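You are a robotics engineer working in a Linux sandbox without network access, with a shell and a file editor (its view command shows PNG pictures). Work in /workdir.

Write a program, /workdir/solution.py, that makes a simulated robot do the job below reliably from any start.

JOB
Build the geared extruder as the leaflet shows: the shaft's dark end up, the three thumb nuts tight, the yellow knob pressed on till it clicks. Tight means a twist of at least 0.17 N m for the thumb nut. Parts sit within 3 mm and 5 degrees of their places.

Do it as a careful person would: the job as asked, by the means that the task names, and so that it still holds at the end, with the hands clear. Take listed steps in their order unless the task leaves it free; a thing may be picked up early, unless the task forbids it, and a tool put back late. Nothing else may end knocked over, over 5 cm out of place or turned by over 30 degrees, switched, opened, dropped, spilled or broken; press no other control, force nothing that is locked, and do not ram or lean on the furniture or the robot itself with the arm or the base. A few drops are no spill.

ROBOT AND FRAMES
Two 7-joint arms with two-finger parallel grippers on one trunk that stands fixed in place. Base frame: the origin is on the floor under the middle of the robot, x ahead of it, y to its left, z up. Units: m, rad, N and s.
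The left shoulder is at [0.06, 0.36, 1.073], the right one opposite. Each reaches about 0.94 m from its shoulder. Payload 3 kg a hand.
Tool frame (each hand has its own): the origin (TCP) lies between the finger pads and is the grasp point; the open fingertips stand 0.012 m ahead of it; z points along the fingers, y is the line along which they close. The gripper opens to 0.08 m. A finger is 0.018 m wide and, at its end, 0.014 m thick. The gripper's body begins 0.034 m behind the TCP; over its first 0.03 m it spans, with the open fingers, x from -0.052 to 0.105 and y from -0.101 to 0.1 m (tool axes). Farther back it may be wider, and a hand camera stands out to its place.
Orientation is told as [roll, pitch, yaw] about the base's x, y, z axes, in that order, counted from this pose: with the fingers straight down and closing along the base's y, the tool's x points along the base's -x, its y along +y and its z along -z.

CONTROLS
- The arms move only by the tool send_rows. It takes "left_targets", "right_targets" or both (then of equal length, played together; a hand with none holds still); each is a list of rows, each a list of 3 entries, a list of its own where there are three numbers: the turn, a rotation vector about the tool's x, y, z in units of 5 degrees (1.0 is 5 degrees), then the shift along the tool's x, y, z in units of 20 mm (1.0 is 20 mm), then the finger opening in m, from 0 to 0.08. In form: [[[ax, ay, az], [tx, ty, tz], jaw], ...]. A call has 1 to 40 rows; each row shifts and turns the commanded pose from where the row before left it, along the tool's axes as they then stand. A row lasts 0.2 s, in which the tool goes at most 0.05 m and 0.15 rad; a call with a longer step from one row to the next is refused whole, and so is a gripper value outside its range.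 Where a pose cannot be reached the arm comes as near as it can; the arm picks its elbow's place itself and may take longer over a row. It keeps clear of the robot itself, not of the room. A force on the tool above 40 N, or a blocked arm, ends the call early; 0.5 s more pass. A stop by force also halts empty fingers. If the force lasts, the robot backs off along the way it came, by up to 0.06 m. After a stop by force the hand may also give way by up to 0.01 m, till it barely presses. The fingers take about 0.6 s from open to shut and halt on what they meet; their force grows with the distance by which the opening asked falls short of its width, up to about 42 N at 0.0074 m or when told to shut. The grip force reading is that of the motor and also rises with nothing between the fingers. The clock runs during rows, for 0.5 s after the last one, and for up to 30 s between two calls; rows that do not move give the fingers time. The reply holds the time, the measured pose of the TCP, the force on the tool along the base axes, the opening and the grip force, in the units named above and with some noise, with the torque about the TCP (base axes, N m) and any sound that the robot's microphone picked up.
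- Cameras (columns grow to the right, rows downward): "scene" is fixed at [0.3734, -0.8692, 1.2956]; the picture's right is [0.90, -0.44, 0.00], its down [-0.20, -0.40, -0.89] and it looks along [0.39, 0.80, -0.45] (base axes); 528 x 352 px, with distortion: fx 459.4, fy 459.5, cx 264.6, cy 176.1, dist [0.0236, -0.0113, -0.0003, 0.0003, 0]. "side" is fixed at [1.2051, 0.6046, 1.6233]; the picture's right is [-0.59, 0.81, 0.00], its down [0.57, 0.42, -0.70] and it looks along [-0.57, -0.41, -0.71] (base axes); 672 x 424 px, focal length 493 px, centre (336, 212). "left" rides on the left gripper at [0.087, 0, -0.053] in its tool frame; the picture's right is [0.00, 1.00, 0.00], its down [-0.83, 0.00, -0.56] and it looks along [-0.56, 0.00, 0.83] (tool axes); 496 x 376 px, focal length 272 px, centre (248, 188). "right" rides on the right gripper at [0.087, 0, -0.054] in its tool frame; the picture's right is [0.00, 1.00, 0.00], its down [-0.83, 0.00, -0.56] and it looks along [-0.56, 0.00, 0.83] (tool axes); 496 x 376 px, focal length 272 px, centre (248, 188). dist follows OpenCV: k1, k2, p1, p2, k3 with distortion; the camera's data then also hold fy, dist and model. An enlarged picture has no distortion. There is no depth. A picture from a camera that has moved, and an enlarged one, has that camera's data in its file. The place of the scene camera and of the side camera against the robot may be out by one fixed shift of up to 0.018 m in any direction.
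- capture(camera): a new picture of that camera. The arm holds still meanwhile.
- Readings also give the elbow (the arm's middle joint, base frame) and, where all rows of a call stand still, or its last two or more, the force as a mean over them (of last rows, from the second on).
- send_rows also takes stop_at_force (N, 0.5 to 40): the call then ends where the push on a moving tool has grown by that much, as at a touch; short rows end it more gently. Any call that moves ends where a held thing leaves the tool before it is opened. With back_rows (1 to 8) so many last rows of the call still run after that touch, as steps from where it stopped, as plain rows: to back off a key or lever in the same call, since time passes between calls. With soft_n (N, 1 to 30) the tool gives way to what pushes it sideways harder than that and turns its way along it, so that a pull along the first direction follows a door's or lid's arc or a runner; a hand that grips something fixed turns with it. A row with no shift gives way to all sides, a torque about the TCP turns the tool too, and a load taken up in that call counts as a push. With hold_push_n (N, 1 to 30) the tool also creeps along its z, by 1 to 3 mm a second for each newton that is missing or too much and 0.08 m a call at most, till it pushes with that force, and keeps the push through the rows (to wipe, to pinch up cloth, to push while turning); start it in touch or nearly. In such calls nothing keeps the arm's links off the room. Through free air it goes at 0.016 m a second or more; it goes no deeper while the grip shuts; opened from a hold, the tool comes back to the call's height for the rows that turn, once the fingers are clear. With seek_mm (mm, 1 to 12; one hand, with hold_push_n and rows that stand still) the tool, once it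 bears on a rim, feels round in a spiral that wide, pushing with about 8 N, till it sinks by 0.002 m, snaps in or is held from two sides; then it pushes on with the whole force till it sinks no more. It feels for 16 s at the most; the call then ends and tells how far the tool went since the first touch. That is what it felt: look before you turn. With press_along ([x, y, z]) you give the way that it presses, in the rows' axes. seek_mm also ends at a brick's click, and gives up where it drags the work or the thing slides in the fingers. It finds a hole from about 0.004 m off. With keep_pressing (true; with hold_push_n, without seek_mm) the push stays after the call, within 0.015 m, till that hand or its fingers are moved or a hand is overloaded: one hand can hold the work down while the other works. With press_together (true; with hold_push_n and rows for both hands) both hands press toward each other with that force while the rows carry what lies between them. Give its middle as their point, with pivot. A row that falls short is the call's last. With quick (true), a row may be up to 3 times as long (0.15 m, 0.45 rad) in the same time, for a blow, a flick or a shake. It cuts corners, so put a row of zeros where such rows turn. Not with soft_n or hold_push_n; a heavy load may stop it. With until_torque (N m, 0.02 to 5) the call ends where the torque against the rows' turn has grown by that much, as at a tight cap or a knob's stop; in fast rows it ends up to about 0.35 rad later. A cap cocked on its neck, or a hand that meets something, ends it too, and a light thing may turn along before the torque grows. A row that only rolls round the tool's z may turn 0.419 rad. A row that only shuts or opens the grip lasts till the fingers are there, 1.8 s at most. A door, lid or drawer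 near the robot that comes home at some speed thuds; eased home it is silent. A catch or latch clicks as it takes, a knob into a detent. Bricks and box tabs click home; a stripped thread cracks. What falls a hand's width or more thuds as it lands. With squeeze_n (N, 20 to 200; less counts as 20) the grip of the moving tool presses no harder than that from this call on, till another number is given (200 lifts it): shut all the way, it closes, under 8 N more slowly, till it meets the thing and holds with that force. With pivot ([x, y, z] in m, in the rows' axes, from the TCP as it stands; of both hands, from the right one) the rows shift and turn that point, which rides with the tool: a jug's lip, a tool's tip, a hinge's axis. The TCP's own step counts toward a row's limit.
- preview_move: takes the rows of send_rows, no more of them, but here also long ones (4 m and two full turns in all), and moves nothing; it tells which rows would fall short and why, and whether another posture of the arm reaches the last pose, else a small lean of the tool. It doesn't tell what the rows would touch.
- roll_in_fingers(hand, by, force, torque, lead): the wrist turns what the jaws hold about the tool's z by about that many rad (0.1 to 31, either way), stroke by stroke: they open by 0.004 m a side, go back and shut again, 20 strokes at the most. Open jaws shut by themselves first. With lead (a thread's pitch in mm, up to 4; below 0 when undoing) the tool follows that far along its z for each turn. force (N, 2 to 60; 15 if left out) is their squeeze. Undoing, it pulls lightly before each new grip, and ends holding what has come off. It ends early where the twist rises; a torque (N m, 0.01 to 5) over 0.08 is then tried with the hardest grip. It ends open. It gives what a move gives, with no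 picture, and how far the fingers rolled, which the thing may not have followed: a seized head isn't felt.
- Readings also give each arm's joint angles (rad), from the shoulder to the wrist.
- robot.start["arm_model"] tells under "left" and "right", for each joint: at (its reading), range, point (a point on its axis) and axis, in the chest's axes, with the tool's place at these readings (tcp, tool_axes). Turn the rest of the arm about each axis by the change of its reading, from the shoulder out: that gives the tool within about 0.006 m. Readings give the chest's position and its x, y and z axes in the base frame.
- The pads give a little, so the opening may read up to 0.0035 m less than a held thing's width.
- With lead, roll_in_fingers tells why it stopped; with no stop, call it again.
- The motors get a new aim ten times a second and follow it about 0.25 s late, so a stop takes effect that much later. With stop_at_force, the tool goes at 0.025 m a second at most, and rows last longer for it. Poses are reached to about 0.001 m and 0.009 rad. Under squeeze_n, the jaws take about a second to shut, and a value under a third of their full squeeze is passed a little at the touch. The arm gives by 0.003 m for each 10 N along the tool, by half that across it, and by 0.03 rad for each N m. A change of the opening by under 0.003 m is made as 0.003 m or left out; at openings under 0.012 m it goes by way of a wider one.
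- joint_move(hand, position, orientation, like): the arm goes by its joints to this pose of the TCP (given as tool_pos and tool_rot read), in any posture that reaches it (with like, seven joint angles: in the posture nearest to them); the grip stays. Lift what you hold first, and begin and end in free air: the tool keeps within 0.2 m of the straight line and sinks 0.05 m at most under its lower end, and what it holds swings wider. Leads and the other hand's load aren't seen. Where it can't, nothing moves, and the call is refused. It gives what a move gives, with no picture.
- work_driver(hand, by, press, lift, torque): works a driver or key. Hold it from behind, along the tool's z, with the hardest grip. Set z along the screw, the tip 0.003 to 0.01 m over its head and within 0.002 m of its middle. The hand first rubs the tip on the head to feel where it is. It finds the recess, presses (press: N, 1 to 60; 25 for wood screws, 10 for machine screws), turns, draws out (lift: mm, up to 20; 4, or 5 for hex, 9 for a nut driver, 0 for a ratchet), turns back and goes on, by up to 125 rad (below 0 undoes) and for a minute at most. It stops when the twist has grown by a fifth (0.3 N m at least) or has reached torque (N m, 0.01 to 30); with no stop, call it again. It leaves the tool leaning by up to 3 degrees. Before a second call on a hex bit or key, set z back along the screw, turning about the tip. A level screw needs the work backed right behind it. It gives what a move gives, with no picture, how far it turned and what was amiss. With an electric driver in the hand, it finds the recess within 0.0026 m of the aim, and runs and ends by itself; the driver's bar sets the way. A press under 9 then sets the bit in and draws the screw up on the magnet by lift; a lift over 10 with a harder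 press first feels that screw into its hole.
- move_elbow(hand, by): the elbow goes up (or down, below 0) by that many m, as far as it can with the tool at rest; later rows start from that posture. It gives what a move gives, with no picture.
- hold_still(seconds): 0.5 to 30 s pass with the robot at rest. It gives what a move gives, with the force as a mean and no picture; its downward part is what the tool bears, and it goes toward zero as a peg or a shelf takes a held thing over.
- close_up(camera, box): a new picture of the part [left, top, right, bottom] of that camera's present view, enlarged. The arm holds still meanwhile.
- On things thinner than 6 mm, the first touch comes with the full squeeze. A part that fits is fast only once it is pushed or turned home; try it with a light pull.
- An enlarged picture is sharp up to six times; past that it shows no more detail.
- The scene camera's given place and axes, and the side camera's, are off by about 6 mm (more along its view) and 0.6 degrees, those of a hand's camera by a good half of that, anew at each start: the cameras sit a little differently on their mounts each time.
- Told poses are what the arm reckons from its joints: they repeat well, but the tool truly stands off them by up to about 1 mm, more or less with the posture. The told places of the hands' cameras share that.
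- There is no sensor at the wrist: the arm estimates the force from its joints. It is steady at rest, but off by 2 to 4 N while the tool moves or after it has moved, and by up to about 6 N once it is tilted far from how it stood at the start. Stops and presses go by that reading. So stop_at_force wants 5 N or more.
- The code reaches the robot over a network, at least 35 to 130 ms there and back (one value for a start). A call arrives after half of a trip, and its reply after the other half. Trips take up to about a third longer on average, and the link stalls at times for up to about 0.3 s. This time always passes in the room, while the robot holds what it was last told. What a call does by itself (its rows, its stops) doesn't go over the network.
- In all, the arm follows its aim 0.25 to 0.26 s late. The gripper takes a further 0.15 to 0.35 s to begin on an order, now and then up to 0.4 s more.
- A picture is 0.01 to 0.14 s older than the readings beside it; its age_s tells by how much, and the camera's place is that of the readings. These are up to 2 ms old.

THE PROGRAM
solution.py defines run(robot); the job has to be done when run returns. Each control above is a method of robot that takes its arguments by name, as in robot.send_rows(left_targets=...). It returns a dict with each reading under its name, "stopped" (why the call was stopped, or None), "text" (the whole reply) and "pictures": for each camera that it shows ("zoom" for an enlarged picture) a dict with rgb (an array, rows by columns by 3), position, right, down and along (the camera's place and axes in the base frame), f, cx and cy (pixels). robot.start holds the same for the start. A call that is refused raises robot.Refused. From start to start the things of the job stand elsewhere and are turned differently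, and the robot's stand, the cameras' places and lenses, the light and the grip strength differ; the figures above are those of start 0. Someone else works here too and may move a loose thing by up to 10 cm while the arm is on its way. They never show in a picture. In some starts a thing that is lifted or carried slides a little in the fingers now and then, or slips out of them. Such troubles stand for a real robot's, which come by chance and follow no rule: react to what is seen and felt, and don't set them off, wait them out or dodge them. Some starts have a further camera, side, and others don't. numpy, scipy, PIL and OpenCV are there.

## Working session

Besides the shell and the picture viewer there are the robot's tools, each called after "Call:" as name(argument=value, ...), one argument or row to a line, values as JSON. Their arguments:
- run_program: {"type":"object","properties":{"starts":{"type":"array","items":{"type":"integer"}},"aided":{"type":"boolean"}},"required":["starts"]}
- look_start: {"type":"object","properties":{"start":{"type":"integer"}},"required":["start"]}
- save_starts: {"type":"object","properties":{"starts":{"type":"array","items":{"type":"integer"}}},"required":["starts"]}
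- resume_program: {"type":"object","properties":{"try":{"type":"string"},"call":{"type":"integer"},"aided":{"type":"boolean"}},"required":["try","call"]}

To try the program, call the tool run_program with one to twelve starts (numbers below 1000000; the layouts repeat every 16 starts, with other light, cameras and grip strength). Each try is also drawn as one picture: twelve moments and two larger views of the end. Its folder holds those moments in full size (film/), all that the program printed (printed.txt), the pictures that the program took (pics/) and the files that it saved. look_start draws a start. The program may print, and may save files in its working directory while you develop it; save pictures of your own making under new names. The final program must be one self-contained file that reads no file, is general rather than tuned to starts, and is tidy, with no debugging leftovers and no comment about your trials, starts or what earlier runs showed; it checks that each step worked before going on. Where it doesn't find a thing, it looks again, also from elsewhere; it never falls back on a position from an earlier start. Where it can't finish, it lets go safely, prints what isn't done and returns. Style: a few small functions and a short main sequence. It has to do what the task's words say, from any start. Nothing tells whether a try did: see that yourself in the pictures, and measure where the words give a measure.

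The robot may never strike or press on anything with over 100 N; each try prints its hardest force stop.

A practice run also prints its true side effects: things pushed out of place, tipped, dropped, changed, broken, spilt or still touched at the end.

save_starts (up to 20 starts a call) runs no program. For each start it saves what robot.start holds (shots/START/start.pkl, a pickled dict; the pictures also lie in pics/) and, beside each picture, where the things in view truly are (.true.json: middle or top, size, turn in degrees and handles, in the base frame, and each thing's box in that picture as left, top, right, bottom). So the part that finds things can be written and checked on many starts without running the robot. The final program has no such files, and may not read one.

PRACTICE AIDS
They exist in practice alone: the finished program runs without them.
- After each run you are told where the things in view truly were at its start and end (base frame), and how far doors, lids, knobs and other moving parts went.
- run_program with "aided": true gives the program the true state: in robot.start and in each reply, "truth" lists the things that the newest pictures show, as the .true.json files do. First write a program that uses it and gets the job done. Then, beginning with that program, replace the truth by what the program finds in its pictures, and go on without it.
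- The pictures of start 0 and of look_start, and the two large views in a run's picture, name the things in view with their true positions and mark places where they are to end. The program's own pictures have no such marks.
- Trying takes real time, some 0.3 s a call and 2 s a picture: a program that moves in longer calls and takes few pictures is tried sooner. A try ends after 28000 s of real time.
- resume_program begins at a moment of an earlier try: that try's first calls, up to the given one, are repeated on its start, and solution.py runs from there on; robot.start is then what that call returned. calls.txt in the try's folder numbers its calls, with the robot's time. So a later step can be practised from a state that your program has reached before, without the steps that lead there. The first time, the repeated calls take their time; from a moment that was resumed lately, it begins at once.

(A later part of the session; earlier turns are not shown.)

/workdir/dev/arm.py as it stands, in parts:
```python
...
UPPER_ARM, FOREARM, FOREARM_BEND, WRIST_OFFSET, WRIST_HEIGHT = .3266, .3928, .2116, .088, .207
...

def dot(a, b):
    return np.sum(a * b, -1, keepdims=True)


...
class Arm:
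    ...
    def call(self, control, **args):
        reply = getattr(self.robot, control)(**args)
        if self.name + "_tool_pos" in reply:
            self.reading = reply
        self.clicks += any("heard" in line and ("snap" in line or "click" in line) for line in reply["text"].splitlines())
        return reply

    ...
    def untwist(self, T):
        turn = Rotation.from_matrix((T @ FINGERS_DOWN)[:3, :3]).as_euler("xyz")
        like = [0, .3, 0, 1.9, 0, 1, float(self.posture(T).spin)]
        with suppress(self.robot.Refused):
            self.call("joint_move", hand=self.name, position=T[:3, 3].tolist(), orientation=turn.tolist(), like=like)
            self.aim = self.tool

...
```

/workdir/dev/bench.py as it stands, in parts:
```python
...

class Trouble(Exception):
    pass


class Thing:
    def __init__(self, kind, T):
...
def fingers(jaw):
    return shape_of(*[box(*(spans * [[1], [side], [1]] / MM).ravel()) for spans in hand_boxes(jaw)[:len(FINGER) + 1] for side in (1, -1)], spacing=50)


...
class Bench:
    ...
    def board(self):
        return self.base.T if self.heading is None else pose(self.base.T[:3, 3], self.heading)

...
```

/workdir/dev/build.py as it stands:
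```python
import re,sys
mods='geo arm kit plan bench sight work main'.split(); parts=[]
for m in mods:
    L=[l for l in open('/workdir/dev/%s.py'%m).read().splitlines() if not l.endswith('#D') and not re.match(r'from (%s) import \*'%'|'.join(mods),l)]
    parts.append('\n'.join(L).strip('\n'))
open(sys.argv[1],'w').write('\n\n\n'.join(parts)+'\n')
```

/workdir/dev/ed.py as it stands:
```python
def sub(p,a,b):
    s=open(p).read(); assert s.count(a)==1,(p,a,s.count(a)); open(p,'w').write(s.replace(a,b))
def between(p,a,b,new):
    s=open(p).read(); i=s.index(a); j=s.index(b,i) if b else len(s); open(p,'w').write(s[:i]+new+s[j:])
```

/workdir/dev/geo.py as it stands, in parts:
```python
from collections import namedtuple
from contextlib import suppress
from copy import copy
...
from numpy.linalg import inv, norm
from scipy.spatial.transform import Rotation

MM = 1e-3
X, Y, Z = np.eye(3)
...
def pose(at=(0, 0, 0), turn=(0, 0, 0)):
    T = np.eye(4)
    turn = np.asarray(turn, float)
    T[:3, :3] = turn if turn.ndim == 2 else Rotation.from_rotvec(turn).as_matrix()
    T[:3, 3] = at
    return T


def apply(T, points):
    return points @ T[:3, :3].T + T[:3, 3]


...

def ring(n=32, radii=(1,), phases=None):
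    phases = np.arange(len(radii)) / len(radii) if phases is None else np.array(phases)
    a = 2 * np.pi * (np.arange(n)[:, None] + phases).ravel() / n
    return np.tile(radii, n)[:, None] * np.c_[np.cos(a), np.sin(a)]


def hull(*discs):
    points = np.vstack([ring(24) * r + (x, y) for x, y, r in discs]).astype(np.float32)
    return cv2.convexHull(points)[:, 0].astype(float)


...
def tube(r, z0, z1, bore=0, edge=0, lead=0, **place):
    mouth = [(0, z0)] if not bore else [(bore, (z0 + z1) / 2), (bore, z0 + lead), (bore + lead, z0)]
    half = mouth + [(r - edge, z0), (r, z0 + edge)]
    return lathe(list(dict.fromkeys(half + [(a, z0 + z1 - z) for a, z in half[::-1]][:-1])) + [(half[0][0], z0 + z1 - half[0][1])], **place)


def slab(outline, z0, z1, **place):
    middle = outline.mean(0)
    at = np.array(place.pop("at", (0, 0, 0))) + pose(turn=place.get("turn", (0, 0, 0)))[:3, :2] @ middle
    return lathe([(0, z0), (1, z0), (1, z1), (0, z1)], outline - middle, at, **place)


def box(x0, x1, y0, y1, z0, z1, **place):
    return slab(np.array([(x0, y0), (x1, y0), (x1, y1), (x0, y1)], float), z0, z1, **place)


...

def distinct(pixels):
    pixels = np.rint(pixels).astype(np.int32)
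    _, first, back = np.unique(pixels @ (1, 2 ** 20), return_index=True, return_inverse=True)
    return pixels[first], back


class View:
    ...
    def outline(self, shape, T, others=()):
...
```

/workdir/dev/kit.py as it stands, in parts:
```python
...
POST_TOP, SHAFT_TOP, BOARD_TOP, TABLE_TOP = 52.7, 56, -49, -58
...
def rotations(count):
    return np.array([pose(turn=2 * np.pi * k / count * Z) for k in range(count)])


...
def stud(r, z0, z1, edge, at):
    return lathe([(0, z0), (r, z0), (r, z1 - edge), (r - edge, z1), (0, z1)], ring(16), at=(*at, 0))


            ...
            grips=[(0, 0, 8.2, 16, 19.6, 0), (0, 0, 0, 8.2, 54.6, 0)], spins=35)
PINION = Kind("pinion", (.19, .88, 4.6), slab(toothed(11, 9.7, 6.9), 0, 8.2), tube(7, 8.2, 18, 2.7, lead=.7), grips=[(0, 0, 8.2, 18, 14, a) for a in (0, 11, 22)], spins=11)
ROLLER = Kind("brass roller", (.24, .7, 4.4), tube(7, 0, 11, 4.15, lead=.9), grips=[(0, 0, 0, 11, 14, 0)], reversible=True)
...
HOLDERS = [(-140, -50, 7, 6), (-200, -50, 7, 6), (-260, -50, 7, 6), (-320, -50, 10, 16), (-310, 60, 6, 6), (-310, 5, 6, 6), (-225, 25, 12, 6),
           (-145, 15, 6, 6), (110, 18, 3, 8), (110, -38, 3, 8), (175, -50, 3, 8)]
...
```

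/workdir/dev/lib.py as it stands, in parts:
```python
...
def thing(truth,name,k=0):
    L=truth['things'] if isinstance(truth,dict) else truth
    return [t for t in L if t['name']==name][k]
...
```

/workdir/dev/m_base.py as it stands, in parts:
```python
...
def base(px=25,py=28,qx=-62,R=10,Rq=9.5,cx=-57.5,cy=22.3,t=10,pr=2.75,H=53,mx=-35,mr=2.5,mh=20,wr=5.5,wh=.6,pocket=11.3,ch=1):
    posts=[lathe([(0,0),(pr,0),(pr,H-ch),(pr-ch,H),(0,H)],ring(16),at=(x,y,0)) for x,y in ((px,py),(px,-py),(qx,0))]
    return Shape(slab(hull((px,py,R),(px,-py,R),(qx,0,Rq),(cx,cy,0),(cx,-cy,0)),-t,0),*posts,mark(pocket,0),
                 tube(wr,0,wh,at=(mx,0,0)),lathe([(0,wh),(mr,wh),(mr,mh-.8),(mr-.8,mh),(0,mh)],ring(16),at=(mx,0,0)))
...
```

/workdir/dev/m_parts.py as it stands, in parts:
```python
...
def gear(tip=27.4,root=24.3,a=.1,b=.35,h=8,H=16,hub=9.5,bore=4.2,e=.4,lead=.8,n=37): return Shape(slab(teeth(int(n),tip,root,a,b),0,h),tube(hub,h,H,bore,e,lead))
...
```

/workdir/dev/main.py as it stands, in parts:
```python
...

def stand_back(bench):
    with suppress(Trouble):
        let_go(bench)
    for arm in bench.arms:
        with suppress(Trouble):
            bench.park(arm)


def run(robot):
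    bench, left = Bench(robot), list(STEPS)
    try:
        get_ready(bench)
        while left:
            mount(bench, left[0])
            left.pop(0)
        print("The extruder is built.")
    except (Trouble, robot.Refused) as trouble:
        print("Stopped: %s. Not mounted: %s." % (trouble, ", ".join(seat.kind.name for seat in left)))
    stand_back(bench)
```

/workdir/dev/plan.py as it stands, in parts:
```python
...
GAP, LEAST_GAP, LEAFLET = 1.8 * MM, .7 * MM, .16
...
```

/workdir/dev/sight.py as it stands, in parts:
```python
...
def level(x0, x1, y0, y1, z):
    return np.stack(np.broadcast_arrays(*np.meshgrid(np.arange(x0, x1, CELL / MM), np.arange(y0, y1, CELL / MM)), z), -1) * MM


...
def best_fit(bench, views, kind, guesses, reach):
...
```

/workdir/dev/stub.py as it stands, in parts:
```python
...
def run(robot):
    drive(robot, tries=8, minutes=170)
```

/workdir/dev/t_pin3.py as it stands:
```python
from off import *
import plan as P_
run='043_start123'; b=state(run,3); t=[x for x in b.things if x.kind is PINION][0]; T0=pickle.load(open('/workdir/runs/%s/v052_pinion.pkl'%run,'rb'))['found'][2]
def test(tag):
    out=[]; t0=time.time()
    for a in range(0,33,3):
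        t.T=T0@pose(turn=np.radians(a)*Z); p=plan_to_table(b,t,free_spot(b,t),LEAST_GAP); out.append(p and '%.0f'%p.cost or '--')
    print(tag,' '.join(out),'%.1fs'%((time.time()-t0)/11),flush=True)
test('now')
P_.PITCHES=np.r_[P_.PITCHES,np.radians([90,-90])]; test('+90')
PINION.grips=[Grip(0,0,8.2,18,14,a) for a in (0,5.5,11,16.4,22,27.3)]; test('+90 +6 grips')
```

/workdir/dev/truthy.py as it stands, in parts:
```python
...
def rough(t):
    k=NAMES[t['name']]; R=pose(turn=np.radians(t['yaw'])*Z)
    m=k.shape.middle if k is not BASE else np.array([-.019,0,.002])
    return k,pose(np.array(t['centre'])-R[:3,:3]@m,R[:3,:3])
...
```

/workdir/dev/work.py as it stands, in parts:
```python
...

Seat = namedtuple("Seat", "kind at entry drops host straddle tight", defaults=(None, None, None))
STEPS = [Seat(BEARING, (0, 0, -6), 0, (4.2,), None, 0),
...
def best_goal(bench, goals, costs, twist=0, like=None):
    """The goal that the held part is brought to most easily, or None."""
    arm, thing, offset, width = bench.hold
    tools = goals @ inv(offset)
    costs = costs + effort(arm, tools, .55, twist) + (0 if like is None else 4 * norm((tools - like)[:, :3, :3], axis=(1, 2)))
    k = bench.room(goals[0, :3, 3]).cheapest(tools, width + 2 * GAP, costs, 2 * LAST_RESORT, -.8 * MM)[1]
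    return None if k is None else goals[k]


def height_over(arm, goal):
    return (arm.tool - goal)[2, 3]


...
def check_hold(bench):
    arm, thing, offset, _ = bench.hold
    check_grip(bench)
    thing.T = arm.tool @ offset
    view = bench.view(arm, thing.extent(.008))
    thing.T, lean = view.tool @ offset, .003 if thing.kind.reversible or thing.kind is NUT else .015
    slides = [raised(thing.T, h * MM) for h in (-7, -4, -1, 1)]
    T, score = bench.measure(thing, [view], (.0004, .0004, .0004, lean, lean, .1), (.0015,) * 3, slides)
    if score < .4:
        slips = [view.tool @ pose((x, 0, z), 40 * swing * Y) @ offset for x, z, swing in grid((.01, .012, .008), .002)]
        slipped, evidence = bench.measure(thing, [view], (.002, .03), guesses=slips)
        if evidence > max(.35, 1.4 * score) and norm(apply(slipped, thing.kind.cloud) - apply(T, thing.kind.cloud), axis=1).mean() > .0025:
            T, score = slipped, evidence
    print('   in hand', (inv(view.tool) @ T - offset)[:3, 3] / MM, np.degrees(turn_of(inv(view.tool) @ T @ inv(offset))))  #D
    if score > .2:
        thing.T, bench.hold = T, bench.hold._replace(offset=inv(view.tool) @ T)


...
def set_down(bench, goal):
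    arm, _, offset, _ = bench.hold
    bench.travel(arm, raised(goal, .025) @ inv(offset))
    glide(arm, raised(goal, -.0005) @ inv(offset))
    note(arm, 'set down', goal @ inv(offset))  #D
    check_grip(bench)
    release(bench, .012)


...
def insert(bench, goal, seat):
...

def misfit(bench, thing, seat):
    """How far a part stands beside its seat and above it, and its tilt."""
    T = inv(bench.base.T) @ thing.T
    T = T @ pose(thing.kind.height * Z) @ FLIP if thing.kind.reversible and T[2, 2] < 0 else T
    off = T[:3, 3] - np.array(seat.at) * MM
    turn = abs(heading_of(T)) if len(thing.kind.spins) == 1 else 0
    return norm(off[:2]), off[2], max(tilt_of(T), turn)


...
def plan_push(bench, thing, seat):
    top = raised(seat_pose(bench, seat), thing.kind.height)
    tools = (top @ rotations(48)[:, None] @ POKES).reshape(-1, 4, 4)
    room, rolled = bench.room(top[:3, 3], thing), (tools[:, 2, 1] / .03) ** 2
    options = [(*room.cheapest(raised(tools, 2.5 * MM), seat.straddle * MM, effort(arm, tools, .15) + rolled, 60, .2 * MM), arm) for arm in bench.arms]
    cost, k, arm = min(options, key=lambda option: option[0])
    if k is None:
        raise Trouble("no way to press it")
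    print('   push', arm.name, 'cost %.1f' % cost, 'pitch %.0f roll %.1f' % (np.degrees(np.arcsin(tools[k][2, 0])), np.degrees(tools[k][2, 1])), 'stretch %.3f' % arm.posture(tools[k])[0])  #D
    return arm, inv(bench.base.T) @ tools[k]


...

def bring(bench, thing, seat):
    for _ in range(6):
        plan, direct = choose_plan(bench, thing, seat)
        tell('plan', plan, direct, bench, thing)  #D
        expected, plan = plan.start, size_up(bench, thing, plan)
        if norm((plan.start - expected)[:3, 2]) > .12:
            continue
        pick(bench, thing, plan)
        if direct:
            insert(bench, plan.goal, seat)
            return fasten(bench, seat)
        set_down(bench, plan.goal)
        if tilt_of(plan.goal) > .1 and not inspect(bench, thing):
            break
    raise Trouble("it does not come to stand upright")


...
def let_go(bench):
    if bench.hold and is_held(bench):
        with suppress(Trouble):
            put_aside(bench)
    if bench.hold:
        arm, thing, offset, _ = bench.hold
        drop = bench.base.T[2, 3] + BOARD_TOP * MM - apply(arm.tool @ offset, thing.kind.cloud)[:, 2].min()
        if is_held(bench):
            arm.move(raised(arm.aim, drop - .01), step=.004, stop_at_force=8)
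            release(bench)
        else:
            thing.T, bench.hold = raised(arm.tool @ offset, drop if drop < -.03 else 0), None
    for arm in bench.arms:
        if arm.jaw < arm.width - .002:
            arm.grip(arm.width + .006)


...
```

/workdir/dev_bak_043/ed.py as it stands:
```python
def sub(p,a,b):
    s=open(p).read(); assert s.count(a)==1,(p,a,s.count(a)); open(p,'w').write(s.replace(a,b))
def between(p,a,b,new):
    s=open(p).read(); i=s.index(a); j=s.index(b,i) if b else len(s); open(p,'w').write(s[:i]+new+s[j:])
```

```bash
cd /workdir/dev; python3 - <<'E'
from ed import *
sub('kit.py',"for a in (0, 11, 22)]","for a in np.arange(6) * 60 / 11]")
E
sed -i '/^P_.PITCHES/d; /^PINION.grips/d' t_pin3.py; python3 t_pin3.py; ls /tmp/ref*.pkl | wc -l; time python3 t_plan.py odd $(seq 0 15) | sed 's/ tcp.*//' | cut -c1-120
```

```text
now 15 26 16 24 17 19 19 17 21 16 25 2.5s
16
layout 0 [795. -15. 798.]
large gear direct left cost 3.5 g 2.2 tilt 7>0 lean 1>8 w20
knob direct left cost 3.6 g 1.6 tilt 59>0 lean 23>36 w25
layout 1 [ 795. -115.  798.]
large gear direct left cost 6.3 g 3.5 tilt 7>0 lean 29>36 w20
idler bridge direct right cost 3.4 g 0.9 tilt 50>0 lean 6>44 w70
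layout 2 [ 795. -115.  798.]
large gear direct right cost 6.5 g 3.3 tilt 6>0 lean 30>29 w20
idler bridge direct right cost 3.1 g 0.9 tilt 48>0 lean 27>22 w70
layout 3 [795.  85. 798.]
idler bridge direct right cost 4.7 g 0.8 tilt 48>0 lean 14>36 w70
   costs [None, 1.1, 19.1]
thumb nut staging right cost 19.1 g 3.2 tilt 180>105 lean 52>23 w23
thumb nut direct right cost 6.3 g 1.1 tilt 90>0 lean 54>36 w23
layout 4 [ 795. -115.  798.]
large gear direct right cost 2.5 g 1.7 tilt 14>0 lean 10>4 w20
layout 5 [795. -15. 798.]
   costs [11.6, 2.1, 9.5]
pinion staging right cost 9.5 g 3.7 tilt 104>23 lean 52>29 w14
pinion direct left cost 2.1 g 1.4 tilt 0>0 lean 8>8 w14
idler bridge direct right cost 3.2 g 0.9 tilt 48>0 lean 27>22 w70
thumb nut direct right cost 6.3 g 4.2 tilt 41>0 lean 29>12 w23
layout 6 [795. -15. 798.]
long spacer direct left cost 5.7 g 2.0 tilt 90>0 lean 46>44 w14
idler bridge direct right cost 5.2 g 0.7 tilt 74>0 lean 12>62 w70
thumb nut direct right cost 6.0 g 1.6 tilt 58>0 lean 6>52 w23
thumb nut direct right cost 2.8 g 1.0 tilt 62>0 lean 40>22 w23
layout 7 [795. -15. 798.]
layout 8 [ 795. -115.  798.]
layout 9 [795. -15. 798.]
thumb nut direct right cost 1.7 g 1.0 tilt 16>0 lean 12>4 w23
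layout 10 [795. -65. 798.]
thumb nut direct right cost 4.6 g 2.4 tilt 16>0 lean 6>22 w23
layout 11 [795. -65. 798.]
   costs [11.6, 2.4, 9.9]
pinion staging right cost 9.9 g 3.7 tilt 105>23 lean 53>29 w14
pinion direct right cost 2.4 g 1.4 tilt 0>0 lean 8>8 w14
idler bridge direct right cost 3.8 g 1.1 tilt 47>0 lean 39>8 w70
layout 12 [795. -15. 798.]
   costs [11.7, 2.1, 9.2]
pinion staging right cost 9.2 g 3.7 tilt 103>23 lean 51>29 w14
pinion direct left cost 2.1 g 1.4 tilt 0>0 lean 8>8 w14
layout 13 [795.  35. 798.]
   costs [None, 1.8, 9.6]
pinion staging right cost 9.6 g 3.7 tilt 106>23 lean 54>29 w14
pinion direct left cost 1.8 g 1.2 tilt 0>0 lean 4>4 w14
   costs [None, 1.3, 6.9]
thumb nut staging right cost 6.9 g 1.7 tilt 17>0 lean 35>52 w23
thumb nut direct left cost 1.3 g 0.9 tilt 0>0 lean 4>4 w23
   costs [None, 1.2, 17.8]
thumb nut staging right cost 17.8 g 4.7 tilt 47>12 lean 28>50 w23
thumb nut direct left cost 1.2 g 0.9 tilt 0>0 lean 4>4 w23
layout 14 [795. -15. 798.]
knob direct left cost 3.3 g 1.7 tilt 54>0 lean 25>29 w25
layout 15 [ 795. -115.  798.]
long spacer direct left cost 5.8 g 2.0 tilt 90>0 lean 46>44 w14
thumb nut direct right cost 1.8 g 1.1 tilt 16>0 lean 8>8 w23
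knob direct right cost 2.7 g 2.2 tilt 7>0 lean 1>8 w25
real	0m34.732s
user	0m34.093s
sys	0m0.165s
```

```bash
cd /workdir/dev; grep -n "#D" geo.py arm.py kit.py plan.py bench.py sight.py | cut -c1-170; head -5 arm.py kit.py plan.py bench.py sight.py | cut -c1-120; awk 'length>135{print FILENAME":"FNR": "length}' geo.py arm.py kit.py plan.py bench.py sight.py work.py | wc -l; python3 - <<'E'
import ast,re,subprocess
subprocess.run('python3 build.py /tmp/s.py',shell=True)
s=open('/tmp/s.py').read(); t=ast.parse(s)
names=set()
for n in ast.walk(t):
    if isinstance(n,(ast.FunctionDef,ast.ClassDef)): names.add(n.name)
    if isinstance(n,ast.Name) and isinstance(n.ctx,ast.Store): names.add(n.id)
    if isinstance(n,ast.Attribute) and isinstance(n.ctx,ast.Store): names.add(n.attr)
    if isinstance(n,ast.alias): names.add(n.asname or n.name)
print([n for n in names if len(re.findall(r'\b%s\b'%n,s))<2])
for f in ast.walk(t):
    if isinstance(f,ast.FunctionDef):
        st={n.id for n in ast.walk(f) if isinstance(n,ast.Name) and isinstance(n.ctx,ast.Store)}|{a.arg for a in f.args.args}
        ld={n.id for n in ast.walk(f) if isinstance(n,ast.Name) and isinstance(n.ctx,ast.Load)}
        if st-ld-{'_','self'}: print(f.name,st-ld-{'_'})
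print(sum(isinstance(f,ast.FunctionDef) for f in ast.walk(t)),max(f.end_lineno-f.lineno for f in ast.walk(t) if isinstance(f,ast.FunctionDef)))
E
```

```text
arm.py:2:from dbg import note  #D
bench.py:3:from dbg import trace  #D
bench.py:101:                print('   twisted', arm.reading[arm.name + '_joint angles'])  #D
bench.py:144:        trace(thing, views, T, score, others)  #D
bench.py:173:        print('  calibration', arm.name, x[:3] / MM, np.degrees(x[3:6]), 'base', x[6:9] / MM, np.degrees(x[9:]), 'rms', misses(x)[:-6].reshape(-1, 6).std(0) 
sight.py:3:from dbg import keep_views  #D
sight.py:30:        trace(Thing(BASE, T), [view], T, score)  #D
sight.py:151:        keep_views(thing, views, found, 0, bench.neighbours(thing))  #D
sight.py:200:    keep_views(bench.base, views)  #D
==> arm.py <==
from geo import *
from dbg import note  #D

UPPER_ARM, FOREARM, FOREARM_BEND, WRIST_OFFSET, WRIST_HEIGHT = .3266, .3928, .2116, .088, .207
FINGERS_DOWN = np.diag([-1., 1., -1., 1.])

==> kit.py <==
from geo import *

POSTS = [(24, 28), (24, -28), (-62, 0)]
POST_TOP, SHAFT_TOP, BOARD_TOP, TABLE_TOP = 52.7, 56, -49, -58
Grip = namedtuple("Grip", "x y bottom top width heading")

==> plan.py <==
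from arm import *
from kit import *

GAP, LEAST_GAP, LEAFLET = 1.8 * MM, .7 * MM, .16
PITCHES = np.radians([0, 180] + [sign * a for a in (4, 8, 12, 16, 22, 29, 36, 44, 52, *range(62, 175, 11)) for sign in (

==> bench.py <==
from plan import *
from scipy.optimize import least_squares
from dbg import trace  #D

HEADROOM = .085

==> sight.py <==
from bench import *
from scipy.ndimage import gaussian_filter, maximum_filter
from dbg import keep_views  #D

STATIONS = np.arange(-.455, .46, .13)
29
['run']
best_goal {'thing'}
fasten {'thing'}
plan_push {'cost'}
181 22
```

```bash
cd /workdir/dev; python3 - <<'E'
from ed import *
import re,ast
sub('bench.py',"from scipy.optimize import least_squares\n","")
sub('sight.py',"from scipy.ndimage import gaussian_filter, maximum_filter\n","")
sub('geo.py',"from scipy.spatial.transform","from scipy.ndimage import gaussian_filter, maximum_filter\nfrom scipy.optimize import least_squares\nfrom scipy.spatial.transform")
sub('geo.py',"from collections import namedtuple\n",'''"""Builds the geared extruder in the order of the leaflet.

Each part has an edge model that is fitted to pictures of the hand cameras, which are first calibrated on the
extruder's base. For every step a grasp is planned that suits both the part as it lies and its seat, if need be by way
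of the table. The part is slid on by feel, pressed or screwed home, and looked at in its seat before the next step.

Poses are 4 x 4 matrices in m; the drawings of the kit and the seats are in mm. The main sequence is at the end.
"""
from collections import namedtuple
''')
sub('bench.py','''class Trouble(Exception):
    pass


''','')
sub('arm.py','''def dot(a, b):''','''class Trouble(Exception):
    """A step has not gone as it should."""


def dot(a, b):''')
sub('arm.py','''        reply = getattr(self.robot, control)(**args)
''','''        try:
            reply = getattr(self.robot, control)(**args)
        except self.robot.Refused as refusal:
            raise Trouble(refusal) from refusal
''')
sub('arm.py',"with suppress(self.robot.Refused):","with suppress(Trouble):")
sub('work.py',"""    arm, thing, offset, width = bench.hold
    tools = goals""","""    arm, _, offset, width = bench.hold
    tools = goals""")
sub('work.py',"""    arm, thing, offset, _ = bench.hold
    axis = """,'''    arm, _, offset, _ = bench.hold
    axis = ''')
sub('work.py',"    cost, k, arm = min(options","    _, k, arm = min(options")
def head(p,first,title): sub(p,first,'# ---- %s ----\n\n'%title+first)
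head('geo.py','MM = 1e-3','Poses')
head('geo.py','def ring(','Solids and their edges')
head('geo.py','def distinct(','Fitting solids to pictures')
head('arm.py','UPPER_ARM, FOREARM, F','Arms')
head('kit.py','POSTS = [','The kit, in mm; seats and fixtures are told from the middle of the base\'s bearing pocket')
head('plan.py','GAP, LEAST_GAP, L','Grasp planning')
head('bench.py','HEADROOM = ','The bench: what stands where, and moves above it')
head('sight.py','STATIONS = ','Finding parts')
head('work.py','Seat = namedtuple','The steps of the leaflet and their plans')
head('work.py','def height_over','Picking, carrying and sliding on')
head('work.py','def misfit','Checking, pressing and tightening')
head('work.py','def bring(','Whole steps, and recovery')
head('main.py','def stand_back','Main sequence')
D={'geo.py':dict(
 nudged="The pose after a shift and a turn about its own origin; step holds both, in the outer frame.",
 lathe="A piece swept from (scale, height) pairs: its edges with their two face normals, and the planes that bound it.",
 mark="A visible circle that has no body of its own.",
 cloud_of="Surface points for clearance checks.",
 shape_of="Points along those edges of the pieces that still show once the pieces are united.",
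 hides="Which points have their line of sight blocked by this solid.",
 seen_from="Indices of the visible silhouette and crease points.",
 View="A picture together with its camera's pose.",
 grain="The direction of the picture's edges as a complex number of twice their angle.",
 match="How well the outline runs with the picture's edges at each shift, and the outline's length.",
 edges_across="Offsets and strengths of the picture's edges beside each point of an outline.",
 normal_terms="One view's least-squares terms, and how much of the outline is backed in its weakest direction.",
 fit="Refine a pose from coarse to fine. Returns it with the share of its outline that the pictures bear out.",
 ranked="Each guess at its best shift with its score, the best first."),
'arm.py':dict(
 hand_clearance="The least gap between the hand and the points, for each tool pose.",
 posture="Distance from shoulder to wrist, and the three wrist angles, with the elbow up.",
 strain="Cost of coming near the arm's limits; infinite beyond them.",
 path="Poses from A to B; wide turns follow the wrist's joints so that these stay in range.",
 braced="The pose led against the way the arm gives under a downward push.",
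 shove="Push down until the force is reached.",
 untwist="Regain the elbow-up posture.",
 picture="A close-up that frames the points."),
'kit.py':dict(
 Kind="A sort of part: its solid, colour, symmetry, the places to grip it and the ways it can lie.",
 resting="The pose shifted so that the part rests on the origin."),
'plan.py':dict(
 grasps_of="Tool poses in the part's frame that hold this grip at this pitch, the best first.",
 alike="All poses that the part's symmetry makes the same as this one.",
 Room="The obstacles round a place.",
 cheapest="Total cost and index of the best tool pose that is clear, also on the way up.",
 effort="Cost of each tool pose for this arm.",
 best_plan="The cheapest arm and grasp that take a part from one of the starts to one of the goals, or None."),
'bench.py':dict(
 lookouts="Reachable tool poses whose camera faces the target.",
 aloft="The tool pose raised until hand and load pass over the work.",
 travel="Go to a pose over the work, with the other arm out of the way.",
 look="Two views of the points: one from the side and one from the goal, where the hand stays.",
 measure="Pose and score of a thing near where it is believed to be.",
 calibrate="Correct the hand camera's mounting so that views from all sides agree on the base."),
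'sight.py':dict(
 scan="Pictures along the whole bench, taken from other places than last time.",
 spots_of="Places on the floor grid with corners in this part's colour, the likeliest first.",
 sighting="A fitted pose, weighed by its outline, its colour and whether a part can lie there.",
 clashes="Whether the thing would share its place with a known part or a look-alike.",
 in_the_open="Sightings on the free board and table.",
 survey="Find all parts that are not accounted for."),
'work.py':dict(
 seat_pose="Where a part belongs; the pinion is turned so that it meshes with the gear.",
 free_spot="An empty place on the table in front of the board.",
 plan_to_table="Stand a part up at the spot, or lay it there so that it can be stood up next.",
 plan_to_fetch="Take a part just as it lies and bring it to the spot, its top toward the robot.",
 glide="Sink to the goal until something is touched, slowly near the careful heights.",
 line_up="Settle right over the mouth of a seat.",
 check_hold="Measure how the part sits in the fingers.",
 track_base="Follow the base, which may shift under the work, and align the views on it.",
 lean_of="The slant of the shaft or pin that a part goes on.",
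 feel_round="Spiral under light pressure until the part sinks.",
 slide_down="Whether the part has gone on to its seat.",
 fasten="Start a nut on its thread or press a tight part in, then let go.",
 look_at_seat="Check that the part is on its seat and return how proud it stands.",
 push_home="Press a part down with the fingertips, rubbing it level first.",
 widest_stroke="Arm, grasp, first angle and span of the longest free turn on a nut.",
 stroke="Grip the nut, turn it, open and turn back.",
 screw_down="Turn a nut until it is seen to stand still under two more strokes: the fingers slip only well above the twist asked for.",
 finish="Tighten or press a started part and check that it is home.",
 bring="Get a loose part on to its seat, by way of the table where no single grasp will do.",
 let_go="Empty the hand gently, or note where its load has fallen.",
 find_again="Look for a part after a mishap; one that keeps failing in the same place is taken for a look-alike.",
 mount="Do one step of the leaflet, starting over from what is seen whenever something goes wrong.",
 get_ready="Find the base, calibrate both hand cameras on it and find the parts.")}
for p,docs in D.items():
    s=open(p).read(); L=s.split('\n'); todo=[]
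    for n in ast.walk(ast.parse(s)):
        if isinstance(n,(ast.FunctionDef,ast.ClassDef)) and n.name in docs and not ast.get_docstring(n):
            todo.append((n.lineno,' '*(n.col_offset+4)+'"""%s"""'%docs.pop(n.name)+('\n' if isinstance(n,ast.ClassDef) else '')))
    for k,t in sorted(todo,reverse=True): L.insert(k,t)
    open(p,'w').write('\n'.join(L)); print(p,docs)
sub('work.py','Seat = namedtuple','''# at: where the part's foot ends; entry: height of the post's tip or the pocket's mouth; drops: heights over the seat at which it
# may be let go; host: the part that carries it; straddle: finger opening to press it with; tight: height where a press fit begins
Seat = namedtuple''')
sub('main.py',"except (Trouble, robot.Refused) as trouble:","except Exception as trouble:")
sub('main.py','Not mounted: %s.','Not done: %s.')
E
awk 'length>135 && !/#D$/{print FILENAME":"FNR": "$0}' geo.py arm.py kit.py plan.py bench.py sight.py work.py
```

```text
geo.py {}
arm.py {}
kit.py {}
plan.py {}
bench.py {}
sight.py {}
work.py {}
geo.py:90:     return lathe(list(dict.fromkeys(half + [(a, z0 + z1 - z) for a, z in half[::-1]][:-1])) + [(half[0][0], z0 + z1 - half[0][1])], **place)
kit.py:30:         self.attitudes = np.vstack([rotations(max(1, round(24 * np.sin(a))) if spins > 1 else 24) @ self.resting(pose(turn=a * Y)) for a in leans])
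kit.py:32:         self.tumbles = np.vstack([self.attitudes, *[rotations(round(20 * np.cos(a))) @ self.resting(pose(turn=a * X) @ pose(turn=b * Y)) for a, b in askew]])
kit.py:58:     return slab(hull((3, 0, 9), (np.hypot(x, y), 0, 9)), 0, 9, turn=np.arctan2(y, x) * Z), mark(3.3, 9, at=(x, y, 0)), mark(3.3, 0, -1, at=(x, y, 0))
kit.py:69: BEARING = Kind("bearing", (.35, .11, 4.5), tube(11, 0, 7, 4.15, .25, .6), mark(5.8, 7), mark(9.3, 7), mark(5.8, 0, -1), mark(9.3, 0, -1),
kit.py:71: SHAFT = Kind("shaft", (.03, .14, 4.2), tube(3.9, 0, 62, edge=.9), mark(3.92, 54), grips=[(0, 0, 30, 62, 7.8, 0), (0, 0, 0, 32, 7.8, 0)], mirrors=True)
kit.py:74: PINION = Kind("pinion", (.19, .88, 4.6), slab(toothed(11, 9.7, 6.9), 0, 8.2), tube(7, 8.2, 18, 2.7, lead=.7), grips=[(0, 0, 8.2, 18, 14, a) for a in np.arange(6) * 60 / 11], spins=11)
kit.py:77: SPACER = Kind("long spacer", (.05, .13, 4.6), tube(7, 0, 36.6, 3.3, lead=.8), grips=[(0, 0, 0, 36.6, 14, 0)], reversible=True, mirrors=True)
kit.py:78: IDLER = Kind("idler bridge", (.55, .5, 4.55), box(-6.9, 6, -23, 23, 12, 16.6), tube(6, 16.6, 18.4, at=(-4.3, 0, 0)), stud(3.9, 18.4, 27.9, 1, (-4.3, 0)),
kit.py:80:              grips=[(0, 0, 0, 36.6, 69.9, a) for a in (0, 180)] + [(0, y, 0, 36.6, 13.9, a) for y in (28, -28) for a in range(0, 360, 30)])
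kit.py:85: NUT = Kind("thumb nut", (.05, .08, 3.95), slab(lobed(12, 12, 1), 4.9, 13.9), tube(6.9, 0, 4.9), mark(4.6, 13.9), grips=[(0, 0, 4.9, 13.9, 23.4, 15)], count=3, spins=12)
kit.py:89: HOLDERS = [(-140, -50, 7, 6), (-200, -50, 7, 6), (-260, -50, 7, 6), (-320, -50, 10, 16), (-310, 60, 6, 6), (-310, 5, 6, 6), (-225, 25, 12, 6),
kit.py:92: JIG = [BOARD, box(-57, -13, -22, 22, BOARD_TOP, -9), box(171, 180, 26, 54, BOARD_TOP, BOARD_TOP + 10), box(243, 253, 5, 75, BOARD_TOP, BOARD_TOP + 10),
kit.py:94:        *[tube(3, BOARD_TOP, BOARD_TOP + 12, at=(x, y, 0)) for x, y, _, _ in HOLDERS], *[tube(6, BOARD_TOP, -9, at=(*at, 0)) for at in POSTS[:2]]]
bench.py:10: LEANS = np.array([pose(turn=a * Z) @ pose(turn=p * Y) @ FINGERS_DOWN for a, p in product(np.radians(range(0, 360, 15)), np.radians(range(-20, 56, 5)))])
bench.py:29:     return shape_of(*[box(*(spans * [[1], [side], [1]] / MM).ravel()) for spans in hand_boxes(jaw)[:len(FINGER) + 1] for side in (1, -1)], spacing=50)
bench.py:68:         return [(shape, T) for shape, T in shapes if norm(apply(T, shape.middle) - thing.middle) < 1.5 * shape.radius + thing.kind.shape.radius]
bench.py:173:             return np.concatenate([np.r_[(T - mean)[:3, 3] / .0005, turn_of(T @ inv(mean)) / .002] for T in seen] + [x[:3] / .003, x[3:6] / .006])
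sight.py:30:         T, score = max((fit([view], BASE.shape, T, (.006, .006, .01, .01, .01, .1), COARSE) for _, T in starts), key=lambda found: found[1])
sight.py:102:     return best_fit(bench, views, kind, [ranked(views[:3], kind.rough, T @ wobbles, (.006, .006, .006), 1.5 * MM)[0][1] for _, T in rough[:25]], .003)
sight.py:146:     inside = [depth_in(t.kind.shape.planes, apply(inv(t.T), core)).max(0) > 0 for t in bench.standing(thing) if t.kind not in (BASE, COVER)]
sight.py:199:         floors = [spots_of(kind, views, apply(bench.board, level(x0, x1, y0, y1, z))) for z in (BOARD_TOP, *np.arange(z0 + 26, z1, 19))]
work.py:224:         if evidence > max(.35, 1.4 * score) and norm(apply(slipped, thing.kind.cloud) - apply(T, thing.kind.cloud), axis=1).mean() > .0025:
work.py:299:     spiral = np.c_[.9 * MM * turns * np.cos(2 * np.pi * turns), .9 * MM * turns * np.sin(2 * np.pi * turns), wobble * np.sin(np.arange(28))]
work.py:401:     options = [(*room.cheapest(raised(tools, 2.5 * MM), seat.straddle * MM, effort(arm, tools, .15) + rolled, 60, .2 * MM), arm) for arm in bench.arms]
work.py:422:     rub = [arm.braced(pose(swing - share * sideways(astray)) @ arm.aim, 11 * share) for swing, share in zip(RUB, [.3, .6] + [1] * len(RUB))]
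```

```bash
cd /workdir/dev; python3 build.py /tmp/a.py; python3 - <<'E'
from ed import *
def br(p,before,after,indent): sub(p,before+' '+after,before+'\n'+' '*indent+after)
br('kit.py','if spins > 1 else 24) @ self.resting(pose(turn=a * Y))','for a in leans',36)
br('kit.py','*[rotations(round(20 * np.cos(a)))','@ self.resting(pose(turn=a * X)',52)
sub('kit.py',"    return slab(hull((3, 0, 9), (np.hypot(x, y), 0, 9)), 0, 9, turn=np.arctan2(y, x) * Z), mark(3.3, 9, at=(x, y, 0)), mark(3.3, 0, -1, at=(x, y, 0))",
 "    return (slab(hull((3, 0, 9), (np.hypot(x, y), 0, 9)), 0, 9, turn=np.arctan2(y, x) * Z),\n            mark(3.3, 9, at=(x, y, 0)), mark(3.3, 0, -1, at=(x, y, 0)))")
sub('kit.py',"mark(9.3, 7), mark(5.8, 0, -1), mark(9.3, 0, -1),\n               grips","mark(9.3, 7),\n               mark(5.8, 0, -1), mark(9.3, 0, -1), grips")
br('kit.py','mark(3.92, 54),','grips',13)
br('kit.py','2.7, lead=.7),','grips',14)
br('kit.py','36.6, 3.3, lead=.8),','grips',14)
sub('kit.py',"at=(-4.3, 0, 0)), stud(3.9, 18.4, 27.9, 1, (-4.3, 0)),\n             *idler_end","at=(-4.3, 0, 0)),\n             stud(3.9, 18.4, 27.9, 1, (-4.3, 0)), *idler_end")
br('kit.py','mark(4.6, 13.9),','grips',11)
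sub('kit.py',"(-310, 5, 6, 6), (-225, 25, 12, 6),\n           (-145","(-310, 5, 6, 6),\n           (-225, 25, 12, 6), (-145")
br('kit.py','22, BOARD_TOP, -9),','box(171',7)
br('kit.py','for x, y, _, _ in HOLDERS],','*[tube(6',7)
br('bench.py','@ FINGERS_DOWN','for a, p in product',18)
br('bench.py','/ MM).ravel())','for spans in',22)
br('bench.py','for shape, T in shapes','if norm(',16)
br('bench.py','/ .002] for T in seen]','+ [x[:3]',34)
br('sight.py','COARSE) for _, T in starts),','key=',23)
br('sight.py','core)).max(0) > 0','for t in bench.standing',14)
br('sight.py','level(x0, x1, y0, y1, z)))','for z in',18)
br('work.py','np.sin(2 * np.pi * turns),','wobble *',19)
br('work.py','60, .2 * MM), arm)','for arm in',15)
br('work.py','11 * share)','for swing, share',11)
E
python3 build.py /tmp/b.py; python3 -c "
import ast; print(ast.dump(ast.parse(open('/tmp/a.py').read()))==ast.dump(ast.parse(open('/tmp/b.py').read())))"
python3 - <<'E'
from ed import *
sub('geo.py',"""    return lathe(list(dict.fromkeys(half + [(a, z0 + z1 - z) for a, z in half[::-1]][:-1])) + [(half[0][0], z0 + z1 - half[0][1])], **place)""",
"""    upper = [(a, z0 + z1 - z) for a, z in half[::-1]]
    return lathe(list(dict.fromkeys(half + upper[:-1])) + upper[-1:], **place)""")
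sub('sight.py',"""    return best_fit(bench, views, kind, [ranked(views[:3], kind.rough, T @ wobbles, (.006, .006, .006), 1.5 * MM)[0][1] for _, T in rough[:25]], .003)""",
"""    guesses = [ranked(views[:3], kind.rough, T @ wobbles, (.006, .006, .006), 1.5 * MM)[0][1] for _, T in rough[:25]]
    return best_fit(bench, views, kind, guesses, .003)""")
sub('work.py',"""        if evidence > max(.35, 1.4 * score) and norm(apply(slipped, thing.kind.cloud) - apply(T, thing.kind.cloud), axis=1).mean() > .0025:""",
"""        apart = norm(apply(slipped, thing.kind.cloud) - apply(T, thing.kind.cloud), axis=1).mean()
        if evidence > max(.35, 1.4 * score) and apart > .0025:""")
E
python3 build.py /workdir/solution.py; cd /tmp; python3 - <<'E'
import sys,time,numpy as np; sys.path[:0]=['/workdir','/tmp']
t=time.time(); import solution as S; print('import',time.time()-t); import a as A
print(all(np.array_equal(k.shape.points,j.shape.points) for k,j in zip(S.KINDS+[S.BASE],A.KINDS+[A.BASE])))
import ast,builtins
t=ast.parse(open('/workdir/solution.py').read())
bound={n.id for n in ast.walk(t) if isinstance(n,ast.Name) and isinstance(n.ctx,ast.Store)}|{n.arg for n in ast.walk(t) if isinstance(n,ast.arg)}|set(dir(S))|set(dir(builtins))|{n.name for n in ast.walk(t) if isinstance(n,(ast.FunctionDef,ast.ExceptHandler))}
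print({n.id for n in ast.walk(t) if isinstance(n,ast.Name)}-bound)
top=[n.name for n in t.body if isinstance(n,(ast.FunctionDef,ast.ClassDef))]+[x.id for n in t.body if isinstance(n,ast.Assign) for x in ast.walk(n.targets[0]) if isinstance(x,ast.Name)]
print([n for n in set(top) if top.count(n)>1])
E
cd /workdir; wc -l solution.py; grep -n "print\|open(\|#" solution.py; sed -n 1,30p solution.py; tail -75 solution.py
```

```text
True
import 0.6572847366333008
True
set()
[]
1736 solution.py
22:# ---- Poses ----
57:# ---- Solids and their edges ----
177:# ---- Fitting solids to pictures ----
315:# ---- Arms ----
515:# ---- The kit, in mm; seats and fixtures are told from the middle of the base's bearing pocket ----
619:# ---- Grasp planning ----
741:# ---- The bench: what stands where, and moves above it ----
919:# ---- Finding parts ----
1097:def in_the_open(bench, kind, views):
1131:# ---- The steps of the leaflet and their plans ----
1133:# at: where the part's foot ends; entry: height of the post's tip or the pocket's mouth; drops: heights over the seat at which it
1134:# may be let go; host: the part that carries it; straddle: finger opening to press it with; tight: height where a press fit begins
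1261:# ---- Picking, carrying and sliding on ----
1481:# ---- Checking, pressing and tightening ----
1616:# ---- Whole steps, and recovery ----
1698:            print("The %s: %s." % (seat.kind.name, trouble))
1712:            print("Looking round: %s." % trouble)
1716:# ---- Main sequence ----
1733:        print("The extruder is built.")
1735:        print("Stopped: %s. Not done: %s." % (trouble, ", ".join(seat.kind.name for seat in left)))
"""Builds the geared extruder in the order of the leaflet.

Each part has an edge model that is fitted to pictures of the hand cameras, which are first calibrated on the
extruder's base. For every step a grasp is planned that suits both the part as it lies and its seat, if need be by way
of the table. The part is slid on by feel, pressed or screwed home, and looked at in its seat before the next step.

Poses are 4 x 4 matrices in m; the drawings of the kit and the seats are in mm. The main sequence is at the end.
"""
from collections import namedtuple
from contextlib import suppress
from copy import copy
from functools import cache, partial
from itertools import chain, islice, product, zip_longest

import cv2
import numpy as np
from numpy.linalg import inv, norm
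from scipy.ndimage import gaussian_filter, maximum_filter
from scipy.optimize import least_squares
from scipy.spatial.transform import Rotation

# ---- Poses ----

MM = 1e-3
X, Y, Z = np.eye(3)


def unit(v):
    return v / (norm(v, axis=-1, keepdims=True) + 1e-12)

    """Look for a part after a mishap; one that keeps failing in the same place is taken for a look-alike."""
    thing.seat, before = None, thing.middle
    with suppress(Trouble):
        track_base(bench, views_round(bench, bench.base))
    unmoved = inspect(bench, thing) and norm(thing.middle - before) < .003
    thing.failures = thing.failures + 1 if unmoved else 0
    if thing.failures > 2:
        bench.things.remove(thing)
        bench.decoys.append(thing.middle)


def next_part(bench, seat):
    for _ in range(3):
        if bench.missing(seat.kind):
            survey(bench)
        loose = [t for t in bench.things if t.kind is seat.kind and not t.seat]
        if loose:
            return min(loose, key=lambda t: norm(t.middle - seat_pose(bench, seat)[:3, 3]))
        bench.decoys.clear()


def mount(bench, seat, tries=8):
    """Do one step of the leaflet, starting over from what is seen whenever something goes wrong."""
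    thing, clicks = None, bench.clicks
    for _ in range(tries):
        try:
            let_go(bench)
            if thing in bench.things:
                find_again(bench, thing)
            thing = next_part(bench, seat)
            if not thing:
                break
            if not is_started(bench, thing, seat):
                bring(bench, thing, seat)
            return finish(bench, thing, seat, clicks)
        except Trouble as trouble:
            print("The %s: %s." % (seat.kind.name, trouble))
    raise Trouble("the %s %s" % (seat.kind.name, "could not be mounted" if thing else "is not in sight"))


def get_ready(bench, tries=3):
    """Find the base, calibrate both hand cameras on it and find the parts."""
    for _ in range(tries):
        try:
            bench.base = find_base(bench)
            for arm in bench.arms[::-1]:
                bench.calibrate(arm)
            bench.heading = bench.base.T[:3, :3]
            return survey(bench)
        except Trouble as trouble:
            print("Looking round: %s." % trouble)
    raise Trouble("the kit could not be made out")


# ---- Main sequence ----

def stand_back(bench):
    with suppress(Trouble):
        let_go(bench)
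    for arm in bench.arms:
        with suppress(Trouble):
            bench.park(arm)


def run(robot):
    bench, left = Bench(robot), list(STEPS)
    try:
        get_ready(bench)
        while left:
            mount(bench, left[0])
            left.pop(0)
        print("The extruder is built.")
    except Exception as trouble:
        print("Stopped: %s. Not done: %s." % (trouble, ", ".join(seat.kind.name for seat in left)))
    stand_back(bench)
```

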